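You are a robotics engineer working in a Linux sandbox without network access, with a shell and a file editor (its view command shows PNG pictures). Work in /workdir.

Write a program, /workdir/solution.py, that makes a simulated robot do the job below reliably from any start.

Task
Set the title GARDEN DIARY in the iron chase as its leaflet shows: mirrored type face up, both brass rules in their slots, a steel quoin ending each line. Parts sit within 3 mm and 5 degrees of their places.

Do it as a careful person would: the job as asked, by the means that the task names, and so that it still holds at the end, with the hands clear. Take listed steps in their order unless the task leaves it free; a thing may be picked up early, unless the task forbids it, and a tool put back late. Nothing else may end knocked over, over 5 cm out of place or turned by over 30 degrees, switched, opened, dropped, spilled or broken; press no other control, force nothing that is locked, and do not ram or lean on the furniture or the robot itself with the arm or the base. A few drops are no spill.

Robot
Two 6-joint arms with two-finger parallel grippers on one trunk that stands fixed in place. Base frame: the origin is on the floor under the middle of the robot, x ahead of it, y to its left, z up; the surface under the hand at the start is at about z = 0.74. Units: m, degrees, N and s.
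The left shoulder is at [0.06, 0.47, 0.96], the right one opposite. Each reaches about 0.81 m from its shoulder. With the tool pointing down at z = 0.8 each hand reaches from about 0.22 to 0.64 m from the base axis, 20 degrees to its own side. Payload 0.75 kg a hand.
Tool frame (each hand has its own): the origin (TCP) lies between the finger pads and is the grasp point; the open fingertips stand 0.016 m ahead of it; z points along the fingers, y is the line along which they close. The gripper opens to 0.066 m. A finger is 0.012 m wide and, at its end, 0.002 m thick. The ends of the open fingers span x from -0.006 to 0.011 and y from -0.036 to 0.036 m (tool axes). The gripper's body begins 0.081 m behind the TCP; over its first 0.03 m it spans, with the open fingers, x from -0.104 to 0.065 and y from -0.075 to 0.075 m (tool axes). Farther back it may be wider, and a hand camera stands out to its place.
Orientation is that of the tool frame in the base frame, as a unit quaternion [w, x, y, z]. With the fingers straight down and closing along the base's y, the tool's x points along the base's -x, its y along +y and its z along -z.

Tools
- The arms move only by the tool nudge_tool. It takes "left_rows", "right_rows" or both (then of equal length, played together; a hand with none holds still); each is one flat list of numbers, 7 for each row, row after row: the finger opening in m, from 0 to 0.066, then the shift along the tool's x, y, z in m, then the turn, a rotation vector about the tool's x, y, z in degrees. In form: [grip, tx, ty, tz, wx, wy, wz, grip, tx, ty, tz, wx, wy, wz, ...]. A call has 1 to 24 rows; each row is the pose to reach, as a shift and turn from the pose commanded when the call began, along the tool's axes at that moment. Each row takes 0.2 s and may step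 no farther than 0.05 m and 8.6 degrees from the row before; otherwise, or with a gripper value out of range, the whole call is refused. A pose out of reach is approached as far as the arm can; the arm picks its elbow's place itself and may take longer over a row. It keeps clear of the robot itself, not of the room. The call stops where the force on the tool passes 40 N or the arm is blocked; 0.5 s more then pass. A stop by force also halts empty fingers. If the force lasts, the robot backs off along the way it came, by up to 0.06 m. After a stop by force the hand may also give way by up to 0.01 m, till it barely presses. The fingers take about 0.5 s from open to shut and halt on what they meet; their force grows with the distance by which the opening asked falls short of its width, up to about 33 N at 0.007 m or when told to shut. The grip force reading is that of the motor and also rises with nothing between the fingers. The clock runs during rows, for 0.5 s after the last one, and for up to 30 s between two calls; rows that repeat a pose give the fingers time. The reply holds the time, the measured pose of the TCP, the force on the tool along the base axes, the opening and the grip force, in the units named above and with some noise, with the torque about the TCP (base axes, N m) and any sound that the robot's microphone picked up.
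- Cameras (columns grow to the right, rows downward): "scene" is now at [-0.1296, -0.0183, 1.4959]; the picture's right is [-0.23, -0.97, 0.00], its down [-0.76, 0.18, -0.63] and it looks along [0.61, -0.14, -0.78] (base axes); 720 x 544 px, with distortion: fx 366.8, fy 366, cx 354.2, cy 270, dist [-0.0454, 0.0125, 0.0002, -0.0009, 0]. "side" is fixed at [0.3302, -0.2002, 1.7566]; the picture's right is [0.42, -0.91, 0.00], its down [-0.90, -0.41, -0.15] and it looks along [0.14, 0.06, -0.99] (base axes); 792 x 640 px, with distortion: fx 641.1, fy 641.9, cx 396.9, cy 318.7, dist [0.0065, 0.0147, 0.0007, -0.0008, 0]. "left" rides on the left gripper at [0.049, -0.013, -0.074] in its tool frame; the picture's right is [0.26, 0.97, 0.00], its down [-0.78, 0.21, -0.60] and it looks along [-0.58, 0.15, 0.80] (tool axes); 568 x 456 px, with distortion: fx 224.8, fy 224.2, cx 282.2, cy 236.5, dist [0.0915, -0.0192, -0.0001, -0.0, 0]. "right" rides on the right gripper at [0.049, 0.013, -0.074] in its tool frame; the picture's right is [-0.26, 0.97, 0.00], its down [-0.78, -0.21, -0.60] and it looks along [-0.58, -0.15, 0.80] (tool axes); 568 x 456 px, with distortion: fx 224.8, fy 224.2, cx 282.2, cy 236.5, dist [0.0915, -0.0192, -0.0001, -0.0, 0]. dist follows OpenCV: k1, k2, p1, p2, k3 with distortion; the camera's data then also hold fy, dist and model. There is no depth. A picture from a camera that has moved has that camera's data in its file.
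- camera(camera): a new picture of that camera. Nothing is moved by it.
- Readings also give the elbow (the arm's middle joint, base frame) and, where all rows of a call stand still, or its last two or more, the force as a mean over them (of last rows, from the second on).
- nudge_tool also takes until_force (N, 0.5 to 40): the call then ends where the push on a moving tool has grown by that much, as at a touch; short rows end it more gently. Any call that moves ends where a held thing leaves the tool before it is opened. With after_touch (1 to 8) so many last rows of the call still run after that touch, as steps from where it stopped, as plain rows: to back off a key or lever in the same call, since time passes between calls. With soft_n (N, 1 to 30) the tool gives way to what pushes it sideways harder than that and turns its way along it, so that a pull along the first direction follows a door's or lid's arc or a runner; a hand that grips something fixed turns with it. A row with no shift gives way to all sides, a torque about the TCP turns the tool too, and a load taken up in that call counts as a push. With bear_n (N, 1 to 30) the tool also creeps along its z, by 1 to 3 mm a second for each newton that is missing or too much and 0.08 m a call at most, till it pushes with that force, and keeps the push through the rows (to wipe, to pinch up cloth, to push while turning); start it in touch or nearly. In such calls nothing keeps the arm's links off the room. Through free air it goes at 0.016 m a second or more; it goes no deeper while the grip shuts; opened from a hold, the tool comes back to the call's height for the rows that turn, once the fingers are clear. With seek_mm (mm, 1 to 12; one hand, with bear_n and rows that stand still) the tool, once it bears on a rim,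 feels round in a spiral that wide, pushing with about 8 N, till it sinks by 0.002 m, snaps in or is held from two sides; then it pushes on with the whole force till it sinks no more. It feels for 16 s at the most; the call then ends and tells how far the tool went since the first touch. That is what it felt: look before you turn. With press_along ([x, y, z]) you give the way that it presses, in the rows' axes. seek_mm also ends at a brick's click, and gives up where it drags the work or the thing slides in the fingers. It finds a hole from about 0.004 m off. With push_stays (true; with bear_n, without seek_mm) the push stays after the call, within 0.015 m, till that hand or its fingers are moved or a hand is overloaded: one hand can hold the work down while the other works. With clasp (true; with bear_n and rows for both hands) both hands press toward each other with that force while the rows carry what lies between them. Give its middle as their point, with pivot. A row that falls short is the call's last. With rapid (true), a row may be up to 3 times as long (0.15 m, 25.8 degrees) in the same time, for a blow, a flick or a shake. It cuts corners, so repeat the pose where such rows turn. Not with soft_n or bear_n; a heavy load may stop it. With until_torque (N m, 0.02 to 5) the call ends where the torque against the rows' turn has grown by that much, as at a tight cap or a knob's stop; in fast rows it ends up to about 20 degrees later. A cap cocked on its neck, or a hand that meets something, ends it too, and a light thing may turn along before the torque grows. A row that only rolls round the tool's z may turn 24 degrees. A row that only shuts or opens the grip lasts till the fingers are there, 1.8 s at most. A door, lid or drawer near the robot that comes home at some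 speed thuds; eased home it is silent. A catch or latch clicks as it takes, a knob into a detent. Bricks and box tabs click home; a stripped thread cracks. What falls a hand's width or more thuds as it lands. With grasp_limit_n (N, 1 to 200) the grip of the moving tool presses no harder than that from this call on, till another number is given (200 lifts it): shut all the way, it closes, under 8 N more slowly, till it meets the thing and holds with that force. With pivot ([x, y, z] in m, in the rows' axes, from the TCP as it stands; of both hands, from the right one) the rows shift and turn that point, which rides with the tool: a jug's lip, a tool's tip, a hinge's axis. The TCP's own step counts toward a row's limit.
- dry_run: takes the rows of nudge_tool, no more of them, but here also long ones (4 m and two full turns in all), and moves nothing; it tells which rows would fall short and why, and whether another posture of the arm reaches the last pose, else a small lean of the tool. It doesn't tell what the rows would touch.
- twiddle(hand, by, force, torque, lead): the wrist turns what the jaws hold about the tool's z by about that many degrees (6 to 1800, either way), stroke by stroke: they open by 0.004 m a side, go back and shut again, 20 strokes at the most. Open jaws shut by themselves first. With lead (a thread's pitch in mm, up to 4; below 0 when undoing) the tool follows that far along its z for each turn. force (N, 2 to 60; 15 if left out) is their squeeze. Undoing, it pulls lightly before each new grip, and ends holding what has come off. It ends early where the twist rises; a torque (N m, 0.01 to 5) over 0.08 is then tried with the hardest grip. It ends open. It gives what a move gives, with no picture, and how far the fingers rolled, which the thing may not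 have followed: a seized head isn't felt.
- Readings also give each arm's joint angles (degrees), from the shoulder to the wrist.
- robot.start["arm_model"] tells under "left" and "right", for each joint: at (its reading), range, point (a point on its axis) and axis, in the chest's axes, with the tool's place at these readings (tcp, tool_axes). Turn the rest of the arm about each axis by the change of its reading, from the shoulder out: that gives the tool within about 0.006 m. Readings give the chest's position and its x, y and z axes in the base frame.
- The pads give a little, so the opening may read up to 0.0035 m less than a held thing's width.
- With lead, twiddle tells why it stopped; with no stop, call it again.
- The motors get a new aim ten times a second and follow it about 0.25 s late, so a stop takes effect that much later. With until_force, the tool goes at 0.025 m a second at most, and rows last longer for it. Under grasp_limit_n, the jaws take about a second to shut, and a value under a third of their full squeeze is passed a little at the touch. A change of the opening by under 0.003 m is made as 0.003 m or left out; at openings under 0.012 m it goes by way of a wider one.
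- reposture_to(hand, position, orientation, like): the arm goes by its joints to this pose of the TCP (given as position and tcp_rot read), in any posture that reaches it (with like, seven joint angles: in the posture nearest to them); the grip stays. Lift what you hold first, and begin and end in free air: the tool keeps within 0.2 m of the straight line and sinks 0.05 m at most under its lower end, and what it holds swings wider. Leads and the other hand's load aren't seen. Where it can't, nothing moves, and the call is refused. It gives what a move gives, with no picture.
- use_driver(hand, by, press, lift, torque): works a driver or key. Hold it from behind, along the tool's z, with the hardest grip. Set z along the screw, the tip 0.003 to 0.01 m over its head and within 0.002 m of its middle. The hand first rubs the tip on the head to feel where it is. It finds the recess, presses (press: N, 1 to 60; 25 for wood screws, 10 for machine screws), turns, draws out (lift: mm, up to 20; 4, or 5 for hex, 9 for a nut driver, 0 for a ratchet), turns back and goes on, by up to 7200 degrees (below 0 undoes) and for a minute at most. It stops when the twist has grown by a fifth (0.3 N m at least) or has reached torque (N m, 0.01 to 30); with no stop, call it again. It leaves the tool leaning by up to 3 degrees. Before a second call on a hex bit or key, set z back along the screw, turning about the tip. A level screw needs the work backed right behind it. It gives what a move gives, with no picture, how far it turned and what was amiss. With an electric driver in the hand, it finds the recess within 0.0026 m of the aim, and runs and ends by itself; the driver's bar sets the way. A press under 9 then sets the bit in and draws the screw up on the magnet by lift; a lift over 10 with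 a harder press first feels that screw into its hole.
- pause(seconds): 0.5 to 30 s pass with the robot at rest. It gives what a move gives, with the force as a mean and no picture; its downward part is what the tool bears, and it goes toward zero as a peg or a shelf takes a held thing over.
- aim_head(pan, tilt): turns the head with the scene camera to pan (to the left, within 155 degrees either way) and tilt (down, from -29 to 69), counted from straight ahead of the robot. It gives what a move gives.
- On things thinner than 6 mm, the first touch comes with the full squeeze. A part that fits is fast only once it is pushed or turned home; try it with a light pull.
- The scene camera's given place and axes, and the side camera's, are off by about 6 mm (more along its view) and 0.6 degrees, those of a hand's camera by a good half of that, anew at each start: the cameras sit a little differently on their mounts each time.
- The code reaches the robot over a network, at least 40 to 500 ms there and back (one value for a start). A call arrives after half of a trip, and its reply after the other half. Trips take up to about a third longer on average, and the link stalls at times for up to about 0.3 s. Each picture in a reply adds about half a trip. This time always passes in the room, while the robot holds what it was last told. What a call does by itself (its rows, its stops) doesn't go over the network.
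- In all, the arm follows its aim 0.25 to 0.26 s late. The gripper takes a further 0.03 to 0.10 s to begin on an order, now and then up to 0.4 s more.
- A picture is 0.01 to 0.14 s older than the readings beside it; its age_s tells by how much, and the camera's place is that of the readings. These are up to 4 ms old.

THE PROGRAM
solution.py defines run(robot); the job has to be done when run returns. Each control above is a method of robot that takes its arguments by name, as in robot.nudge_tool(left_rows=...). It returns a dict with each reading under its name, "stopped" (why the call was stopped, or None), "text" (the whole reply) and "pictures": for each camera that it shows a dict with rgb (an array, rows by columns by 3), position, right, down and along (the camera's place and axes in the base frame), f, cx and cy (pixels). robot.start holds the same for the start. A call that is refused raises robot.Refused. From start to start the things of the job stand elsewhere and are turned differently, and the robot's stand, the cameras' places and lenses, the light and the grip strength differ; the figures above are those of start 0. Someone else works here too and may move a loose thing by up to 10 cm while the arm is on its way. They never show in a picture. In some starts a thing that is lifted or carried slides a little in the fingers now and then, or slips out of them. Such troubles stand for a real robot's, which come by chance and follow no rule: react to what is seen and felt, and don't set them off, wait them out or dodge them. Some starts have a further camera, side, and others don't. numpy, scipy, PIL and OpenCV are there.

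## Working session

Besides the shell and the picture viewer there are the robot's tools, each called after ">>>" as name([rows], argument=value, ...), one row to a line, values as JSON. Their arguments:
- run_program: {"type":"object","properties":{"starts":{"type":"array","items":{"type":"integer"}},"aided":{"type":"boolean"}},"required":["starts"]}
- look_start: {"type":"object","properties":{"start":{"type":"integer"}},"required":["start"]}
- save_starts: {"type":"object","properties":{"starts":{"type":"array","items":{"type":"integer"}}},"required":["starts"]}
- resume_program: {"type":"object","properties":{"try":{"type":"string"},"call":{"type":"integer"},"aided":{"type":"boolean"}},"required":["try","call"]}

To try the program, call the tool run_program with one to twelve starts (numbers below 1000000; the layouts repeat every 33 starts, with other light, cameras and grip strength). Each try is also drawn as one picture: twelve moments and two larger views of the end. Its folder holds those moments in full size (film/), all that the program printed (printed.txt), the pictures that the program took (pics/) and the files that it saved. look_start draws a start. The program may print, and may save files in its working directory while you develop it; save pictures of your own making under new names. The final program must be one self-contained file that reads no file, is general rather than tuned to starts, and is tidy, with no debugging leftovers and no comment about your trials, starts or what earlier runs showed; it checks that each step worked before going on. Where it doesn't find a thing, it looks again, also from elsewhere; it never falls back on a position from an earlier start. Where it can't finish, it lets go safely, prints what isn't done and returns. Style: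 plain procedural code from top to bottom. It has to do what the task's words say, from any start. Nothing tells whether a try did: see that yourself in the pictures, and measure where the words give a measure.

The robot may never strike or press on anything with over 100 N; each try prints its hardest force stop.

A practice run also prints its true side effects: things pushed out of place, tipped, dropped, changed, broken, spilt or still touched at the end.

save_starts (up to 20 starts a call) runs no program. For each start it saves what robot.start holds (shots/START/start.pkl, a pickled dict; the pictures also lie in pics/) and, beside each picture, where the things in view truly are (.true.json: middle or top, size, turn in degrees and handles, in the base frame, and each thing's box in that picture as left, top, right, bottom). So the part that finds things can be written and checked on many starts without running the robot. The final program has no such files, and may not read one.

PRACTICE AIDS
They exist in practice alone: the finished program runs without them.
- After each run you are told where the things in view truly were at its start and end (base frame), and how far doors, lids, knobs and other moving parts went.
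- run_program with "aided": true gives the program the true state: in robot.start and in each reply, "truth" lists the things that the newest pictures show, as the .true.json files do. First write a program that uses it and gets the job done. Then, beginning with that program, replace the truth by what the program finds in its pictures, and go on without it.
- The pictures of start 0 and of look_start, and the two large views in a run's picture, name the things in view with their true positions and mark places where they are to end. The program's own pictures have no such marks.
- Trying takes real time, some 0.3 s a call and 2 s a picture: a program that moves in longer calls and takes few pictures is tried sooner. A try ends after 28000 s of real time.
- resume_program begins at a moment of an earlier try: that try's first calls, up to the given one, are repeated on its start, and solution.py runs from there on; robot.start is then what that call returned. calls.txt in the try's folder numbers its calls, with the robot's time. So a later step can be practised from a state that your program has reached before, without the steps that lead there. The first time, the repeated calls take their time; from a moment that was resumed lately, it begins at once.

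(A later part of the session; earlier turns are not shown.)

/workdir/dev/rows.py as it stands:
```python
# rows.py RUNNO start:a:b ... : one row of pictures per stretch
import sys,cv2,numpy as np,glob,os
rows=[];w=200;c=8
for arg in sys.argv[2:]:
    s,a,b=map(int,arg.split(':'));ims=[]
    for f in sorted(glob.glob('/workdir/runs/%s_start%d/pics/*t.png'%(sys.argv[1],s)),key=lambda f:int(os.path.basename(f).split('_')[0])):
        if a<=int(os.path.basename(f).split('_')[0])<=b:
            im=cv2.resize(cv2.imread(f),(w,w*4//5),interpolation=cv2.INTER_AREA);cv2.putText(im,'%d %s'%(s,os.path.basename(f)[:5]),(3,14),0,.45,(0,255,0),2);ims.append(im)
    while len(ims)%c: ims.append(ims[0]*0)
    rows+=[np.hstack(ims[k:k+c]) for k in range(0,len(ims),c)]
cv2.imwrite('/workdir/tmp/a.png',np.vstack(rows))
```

View /workdir/tmp/a1.png

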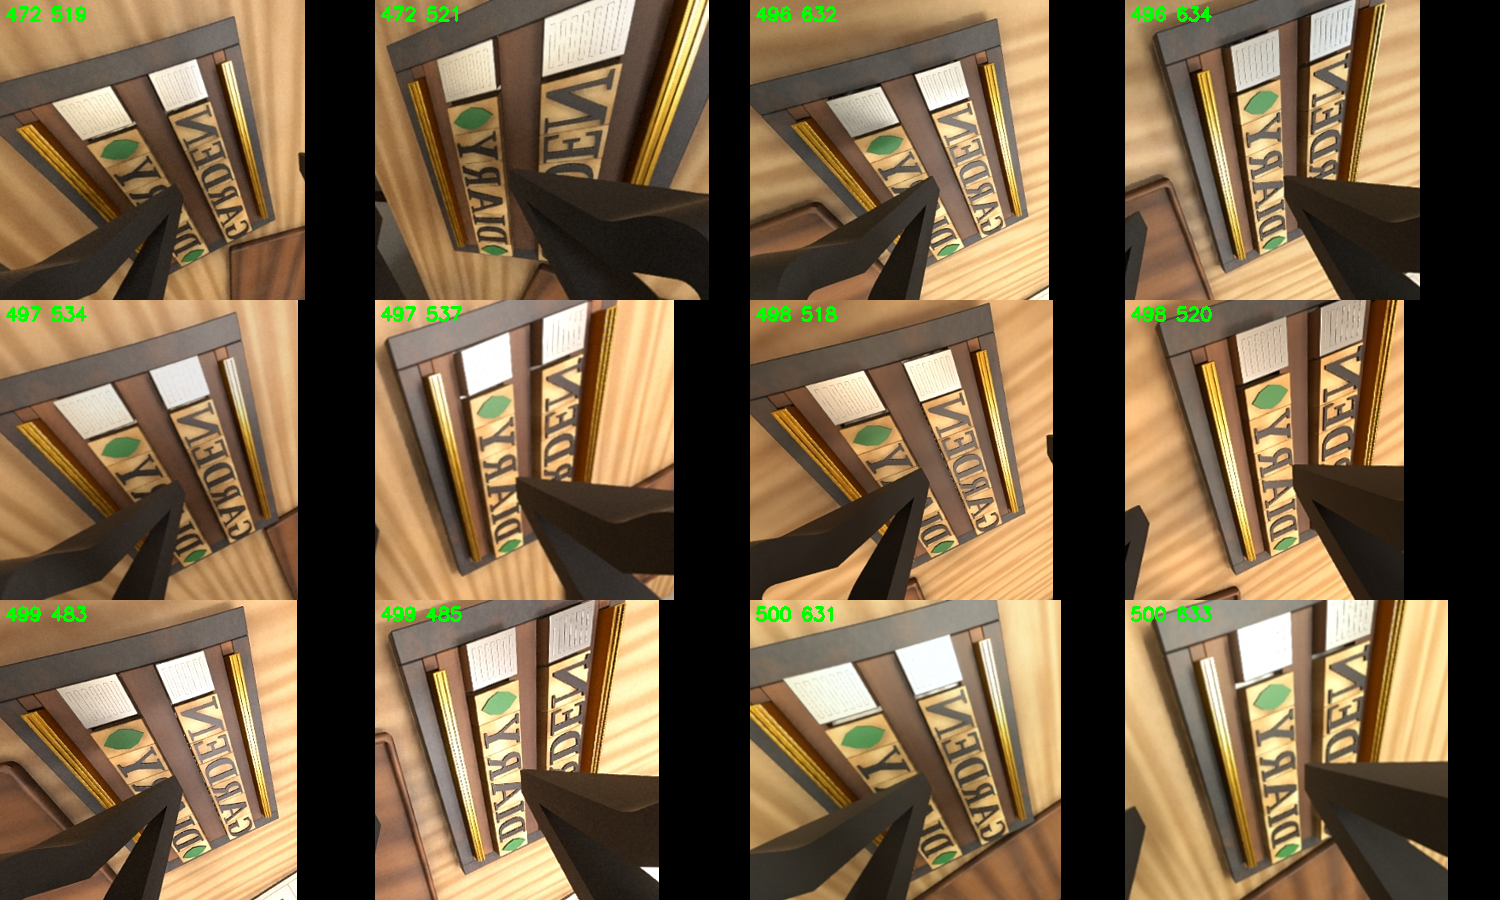

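View /workdir/tmp/a2.png

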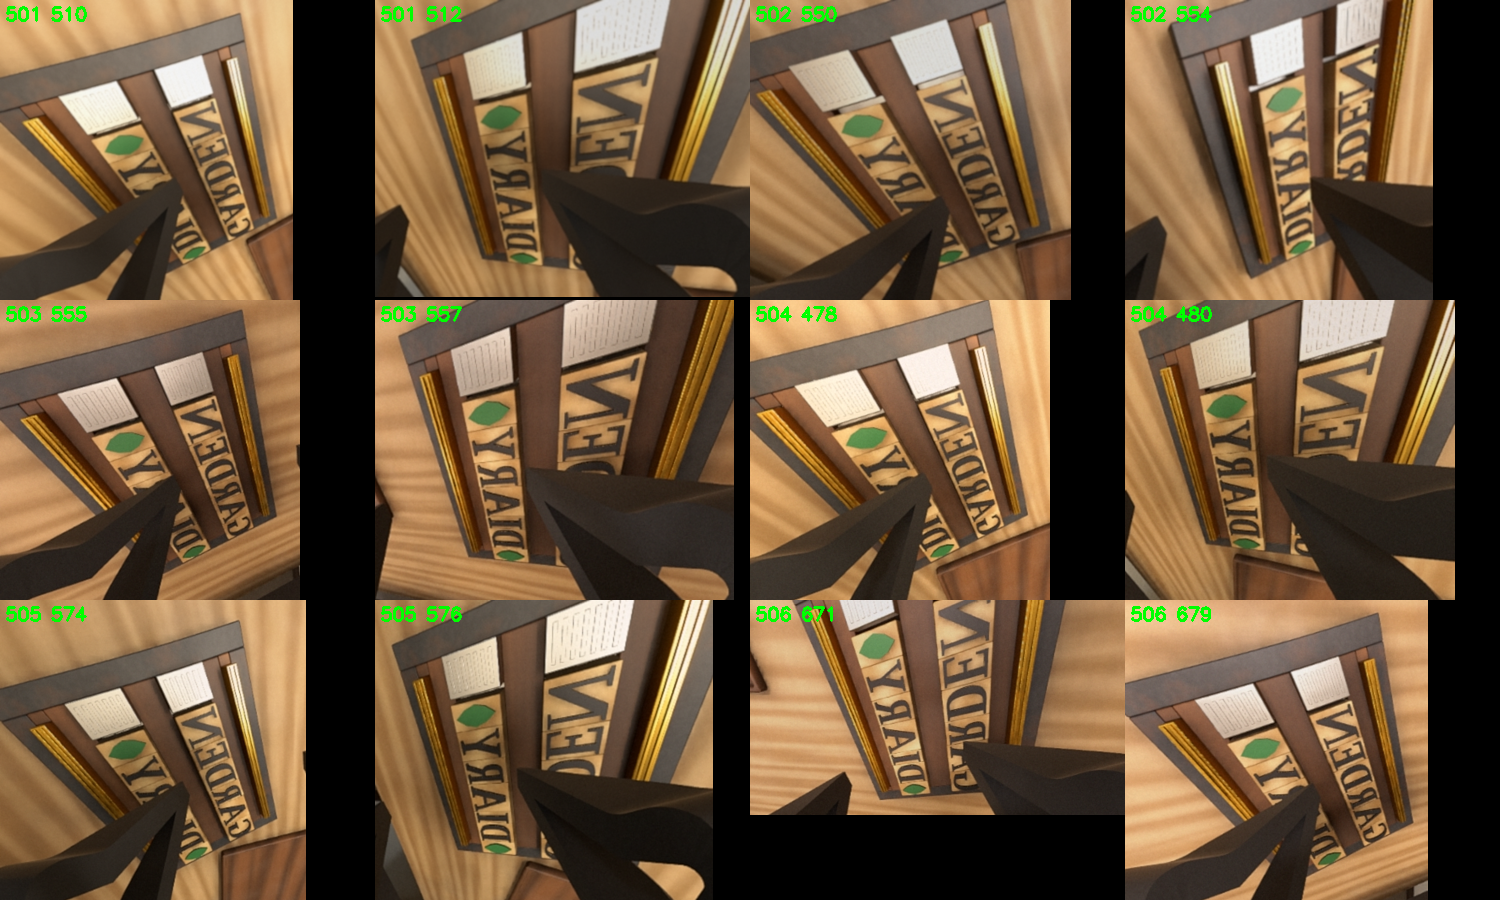

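```bash
cd /workdir; python dev/rows.py 080 500:392:560 505:408:500 496:492:600 506:460:625
```

```text
(no output)
```

View /workdir/tmp/a.png

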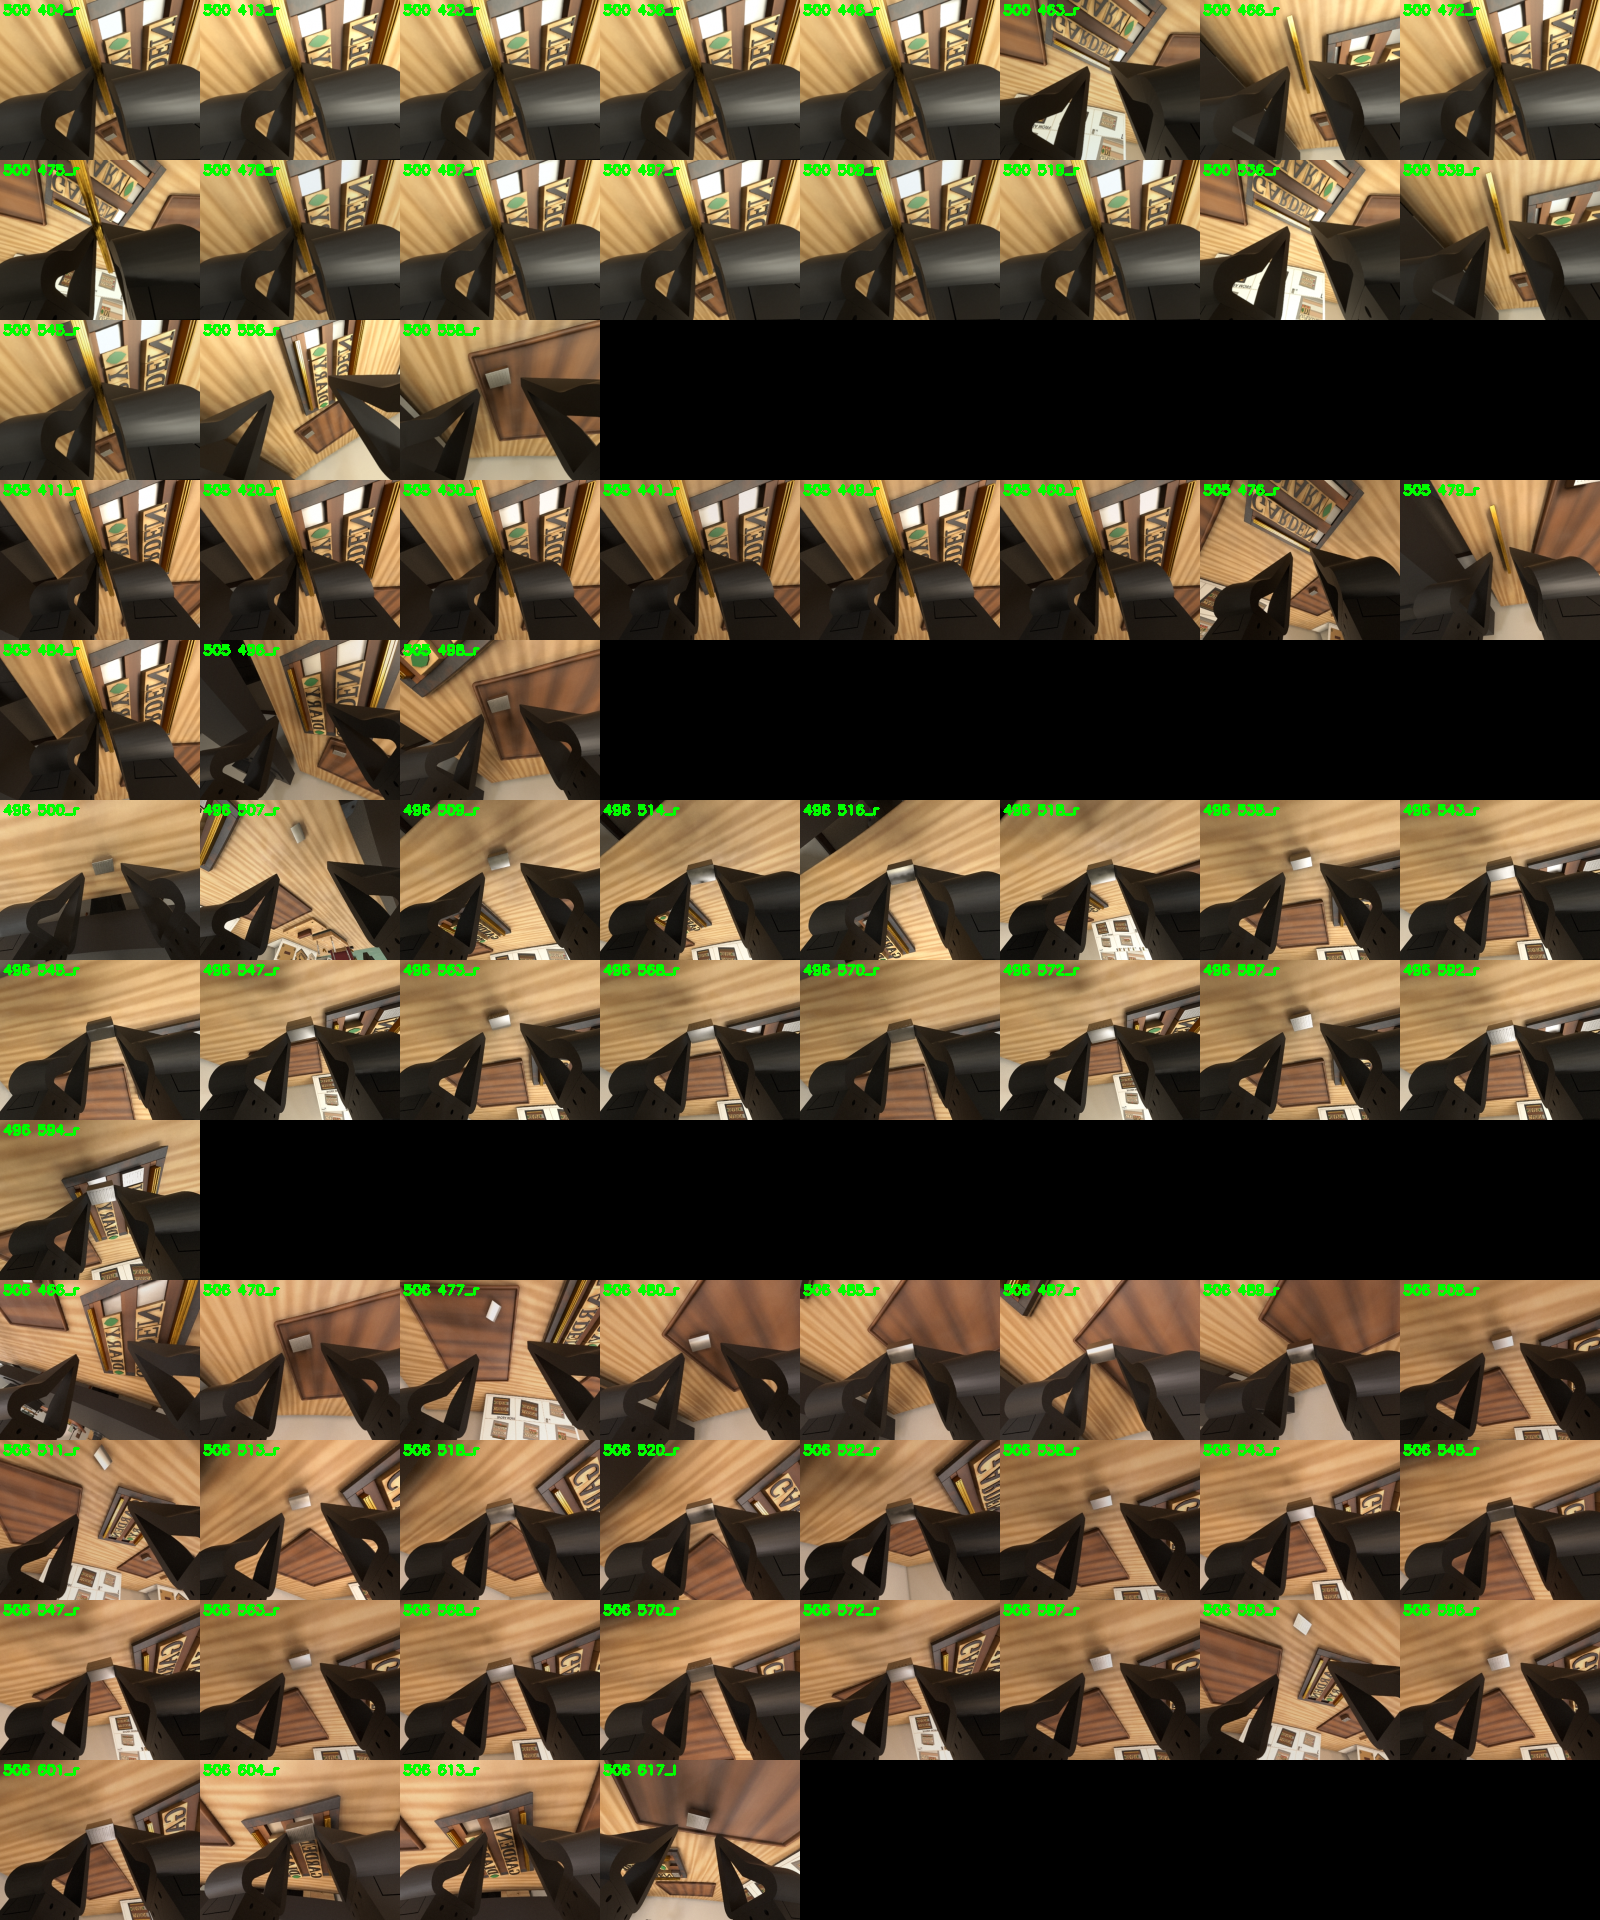

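```bash
cd /workdir && export OPENBLAS_NUM_THREADS=1; cat dev/embed.py; cat tmp/ride_body.py | head -30; python - <<'EOF'
import glob,os
for run,ps in (('080_start505',(402,411,420,484)),('080_start500',(391,404,472,545)),('077_start472',(443,521))):
    d='/workdir/runs/%s/'%run;cams=[int(l.split()[0]) for l in open(d+'calls.txt') if 'camera' in l]
    ns=sorted(int(os.path.basename(f).split('_')[0]) for f in glob.glob(d+'pics/*.png'));ns=[n for n in ns if n]
    print(run,len(cams),len(ns),[(n,c) for n,c in zip(ns,cams) if min(ps)-25<n<min(ps)+25 or n in ps])
EOF
```

```text
# usage: embed.py RUN [index|end] -> prints python code that restores ARMS/WORLD state
import sys,pickle,base64,zlib;sys.path.insert(0,'/workdir/dev');from logs import *
L=getlog(sys.argv[1]);w=sys.argv[2] if len(sys.argv)>2 else 'end'
if w=='end': st=L['end']
else: st=[e for e in L['log'] if 'arms' in e and e['n']<=int(w)][-1]
print("_ST=_pk.loads(__import__('zlib').decompress(__import__('base64').b64decode(%r)))"%base64.b64encode(zlib.compress(pickle.dumps(dict(arms=st['arms'],world=st['world'])))))
def run(robot):
    ARMS.update(_ST['arms']); WORLD.update(_ST['world']); WORLD.update(robot=robot)
    try:
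        for du, pitch in _WRONG:
            hold = fetch('rule')
            print('ROUND', robot.n, du, pitch)
            set_part(_INDEX, shift(du / 1000) @ spin('y', pitch) @ hold)
            print('  set', robot.n, twist(inverse(places()[_INDEX][1]) @ WORLD['set'][_INDEX])[:3] * 1000)
            if (du, pitch) != _WRONG[-1]:
                take_out(_INDEX)
        for index in range(len(places())):
            if index not in WORLD['set']: set_part(index)
        print('undone', go_over_work())
    except Trouble as t: print('TROUBLE', t)
    clear_hands()
080_start505 111 111 [(383, 340), (386, 343), (402, 358), (411, 367), (420, 375), (484, 436)]
080_start500 118 118 [(371, 330), (375, 334), (386, 344), (391, 349), (404, 361), (413, 370), (472, 425), (545, 495)]
077_start472 121 121 [(434, 389), (443, 398), (456, 410), (466, 420), (521, 472)]
```

>>> save_starts(starts=[500,503,505])

```text
shots/500: start.pkl, pics/000_scene.true.json, pics/000_right.true.json, pics/000_left.true.json, pics/000_side.true.json
shots/503: start.pkl, pics/000_scene.true.json, pics/000_right.true.json, pics/000_left.true.json, pics/000_side.true.json
shots/505: start.pkl, pics/000_scene.true.json, pics/000_right.true.json, pics/000_left.true.json, pics/000_side.true.json
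```

```bash
cd /workdir && cmp solution.py tmp/final_078.py && echo same && wc -l solution.py && ls src
```

```text
same
1864 solution.py
00_head.py
10_geometry.py
20_models.py
30_find.py
40_arm.py
50_survey.py
60_handling.py
65_righting.py
70_chase.py
80_setting.py
85_strays.py
90_run.py
```

```bash
cd /workdir && cat src/80_setting.py
```

```text
# ---------------------------------------------------------------- setting a part in the chase

def measure_held(view, kind, hold):
    """The grip as the right hand's picture shows it; a part may have slid in the fingers. A rule shows too little of itself."""
    if kind == "rule":
        return hold
    seen = inverse(hold @ ARMS["right"]["mount"])
    near, far = (fit_model(view, seen, part_model(kind), leeway, reaches, ground=FURNITURE[0], spacing=0.001) for leeway, reaches in (
        ((0.001, 0.0003, 0.001, 0.004, 0.015, 0.004), (5, 3, 2)), ((0.005, 0.0003, 0.005, 0.004, 0.15, 0.004), (16, 10, 5, 2))))
    fit = far if far["share"] > near["share"] + 0.08 else near
    return centred(inverse(ARMS["right"]["mount"] @ fit["T"]), hold) if fit["share"] > 0.45 and fit["count"] > 30 else hold


def feel_held(place, hold):
    """The grip on a rule as it is felt: standing for a moment on the frame beside its slot levels it and tells its depth."""
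    T = WORLD["chase"] @ shift(0, np.sign(place[1, 3]) * (INNER[1] + OUTER[1]) / 2, FRAME) @ hold
    move("right", shift(z=0.012) @ T)
    move("right", shift(z=-0.01) @ T, stride=0.003, dwell=1)
    return shift(z=min(tool_pose("right")[2, 3] - T[2, 3], 0.002)) @ hold


def shoulder_side(seat):
    return np.sign(apply(inverse(seat), ARMS["right"]["points"][0])[1])


def way_in(index, play=1):
    """Poses of a part on its way into its place, from where the hand takes its last look.

    Tilted, one edge dips in and finds the wall, then the part finds its end. A step gives that edge's distance from
    the end and from the wall, its height over the strips (mm), roll and pitch. Where a distance is negative the arm
    gives way, so each step also works a few millimetres off. A rule pivots between the fingertips, so it comes in
    as steeply as the wrist allows, turned so that its end is first at the wall, and is rubbed home to and fro.
    With no play the part keeps its place along the line."""
    kind, place = places(spread=False)[index]
    rule = kind == "rule"
    if rule:
        steps = ((35, 3.5, 22, 10, 4), (10, 7, 4, 20, 12), (10, 6, -1, 20, 12), (10, -5, -7, 20, 12), (10, -3, -9, 10, 12),
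                 (10, -1, -13, 0, 11), (-8, -1, -11, 0, 7), (-8, -2, -9, 0, 0), (12, -2, -9, 0, 0), (-10, -2, -9, 0, 0),
                 (-8, 0, -14, 0, 0), (9, 0, -14, 0, 0), (-7, 0, -14, 0, 0), (1, 0, -11, 0, 0))
    elif kind == "quoin":
        steps = ((8, 3.5, 22, 7, 0), (8, 3.5, 4, 7, 0), (-3, 3.5, 4, 7, 0), (-3, 3.5, -5, 7, 0), (-3, -4, -6, 7, 0),
                 (-2, -3, -8, 3, 0), (0, 0, -8, 0, 0), (6, 0, -8, 0, 0), (4, 0, -13, 0, 0))
    else:
        steps = ((8, 3.5, 22, 7, 0), (8, 3.5, 4, 7, 0), (8, 3.5, -5, 7, 0), (8, -4, -6, 7, 0), (7, -3, -8, 3, 0),
                 (6, 0, -8, 0, 0), (-2.5, 0, -8, 0, 0), (-1.5, 0, -13, 0, 0))
    seat = WORLD["chase"] @ place
    near = shoulder_side(seat)
    for side, share in ((near, 1), (near, 0.8), (near, 0.65), (near, 0.5), (-near, 1), (near, 0.4)):
        corner = np.array(SIZE[kind]) * (0.5, 0.5 * side, 0)
        way = [seat @ shift(*corner + (-play * end / 1000, -side * wall / 1000, STRIP - BED + height / 1000))
               @ spin("z", 0.1 * rule * side * share * roll) @ spin("x", -side * share * roll) @ spin("y", share * pitch)
               @ shift(*-corner) for end, wall, height, roll, pitch in steps]
        if not rule or passable("right", [lifted(way[0] @ grip(kind)), *way @ grip(kind)]):
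            break
    return way


def let_go(kind):
    here = tool_pose("right")
    move("right", here, opening=SIZE[kind][1] + 0.009)
    move("right", shift(z=0.04) @ here, stride=0.01)


def insert(index, hold):
    """Sets the part that the right hand holds and lets go of it. Returns whether it went home."""
    kind, place = places()[index]
    just_found = False
    for _ in range(6):
        if not (travel("right", way_in(index)[0] @ hold) and holds("right", kind, hold)):
            return False
        view = look("right")
        hold = measure_held(view, kind, hold)
        held = placed(part_model(kind), inverse(hold))
        just_found = not (measure_chase(view, placed(held, tool_pose("right")), just_found) or just_found)
        if just_found:
            find_chase(held)
        if not workable(WORLD["chase"], -2):
            return False
        if just_found:
            continue
        if kind == "rule":
            hold = feel_held(place, hold)
        first, *rest = (T @ hold for T in way_in(index)[1:])
        if not (holds("right", kind, hold) and settle("right", first, 0.0015) and holds("right", kind, hold)):
            continue
        move("right", *rest, stride=0.002, dwell=1)
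        along, _, height = (inverse(WORLD["chase"] @ place) @ tool_pose("right") @ inverse(hold))[:3, 3]
        if height < 0.003 and abs(along) < (0.013 if kind == "rule" else 0.0055) and holds("right", kind, hold):
            let_go(kind)
            return True
    return False


def measure_seat(view, index):
    """A set part's pose in the chase, from a picture in which the chase is measured, or None if it is not seen there."""
    kind, stood = places()[index][0], WORLD["set"][index]
    leeway = (0.002, 0.0004, 0.004, 0.005, 0.06, 0.003) if kind == "rule" else (0.003, 0.002, 0.002, 0.03, 0.03, 0.05)
    fit = fit_model(view, inverse(view["T"]) @ WORLD["chase"] @ stood, part_model(kind), leeway,
                    (8, 4, 2), placed(chase_model() + set_parts_model(index), inverse(stood)), spacing=0.001)
    return inverse(WORLD["chase"]) @ view["T"] @ fit["T"] if fit["share"] > 0.45 and fit["count"] > 30 else None


def strip_covered(view, place):
    """Whether brass lies on the near side of a slot. A rule that has fallen over there has the far edge of a seated one."""
    seat = inverse(view["T"]) @ WORLD["chase"] @ place
    beside = grid(np.linspace(-0.06, 0.06, 25), [0.008 * np.sign(inverse(seat)[1, 3])], STRIP - BED)
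    return np.median(yellowness(sample(view["image"], project(view, apply(seat, beside))))) > 0.47


def seated(index, T):
    kind, place = places()[index]
    corners = np.array(SIZE[kind]) * [[x, y, 1] for x in (-0.5, 0.5) for y in (-0.5, 0.5)]
    off = apply(T, corners) - apply(place, corners)
    level = off[:, 2].max() < 0.004 and np.ptp(off[:, 2]) < 0.006 and lean_of(T) < 5
    return bool(level and (np.abs(off[:, :2]) < (0.005, 0.0025)).all())


def check_seat(index):
    """Looks at a set part, from other sides if need be, and notes where it stands. Returns whether it is seated.

    A rule is looked at aslant, so that its height shows."""
    kind, place = places()[index]
    side = shoulder_side(WORLD["chase"] @ place)
    slants = [spin("x", roll * side) @ shift(-back, 0, 0.08) for roll, back in ((-22, 0.03), (22, 0.03), (-12, 0.01), (12, 0.01))]
    stations = (WORLD["chase"] @ place @ T @ grip(kind) for T in [shift(z=0.04)] * (kind != "rule") + slants)
    for T in itertools.islice((T for T in stations if reachable("right", T, -1)), 3):
        if off_by("right", T) > 0.01:
            travel("right", T, OPEN)
        view = look("right")
        seen = measure_seat(view, index) if measure_chase(view, expected=True) else None
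        if seen is not None and not (kind == "rule" and strip_covered(view, place)):
            along = min(seen[0, 3], places(spread=False)[index][1][0, 3])
            WORLD["set"][index] = shift(along, *place[1:3, 3]) if seated(index, seen) else seen
            if seated(index, seen):
                return True
    return False


def straighten(index):
    """Frees a gripped part that has jammed with one edge up on the furniture. Returns the grip on it, or None.

    Lifted a little, it turns straight in the jaws, and it is led in again without leaving its neighbours."""
    kind, place = places()[index]
    jammed = WORLD["chase"] @ shift(WORLD["set"][index][0, 3], place[1, 3], (BED + STRIP) / 2)
    hold = centred(inverse(jammed) @ tool_pose("right"), grip(kind))
    move("right", *(T @ hold for T in way_in(index, play=0)[1:]), stride=0.002, dwell=1)
    return hold if holds("right", kind, hold) else None


def grip_again(index):
    """Shuts the right hand on a part that stands in the chase. Returns the grip, or None if the hand stays empty.

    A rule's height shows badly in a picture, so it is gripped as low as if it were seated."""
    kind, place = places()[index]
    stood = place if kind == "rule" else WORLD["set"][index]
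    from_chase = shift(*stood[:2, 3], max(stood[2, 3], BED)) @ grip(kind)
    for _ in range(3):
        if not travel("right", shift(z=HOVER) @ WORLD["chase"] @ from_chase, SIZE[kind][1] + 0.011):
            continue
        if not measure_chase(look("right"), expected=True):
            find_chase()
        elif settle("right", WORLD["chase"] @ from_chase, 0.002):
            hold = centred(inverse(WORLD["chase"] @ stood) @ tool_pose("right"), grip(kind))
            if not shut_on("right", kind, hold):
                hold = straighten(index) if kind != "rule" and 0 < ARMS["right"]["gap"] - SIZE[kind][1] < 0.007 else None
            if hold is not None:
                return hold
            let_go(kind)
    return None
```

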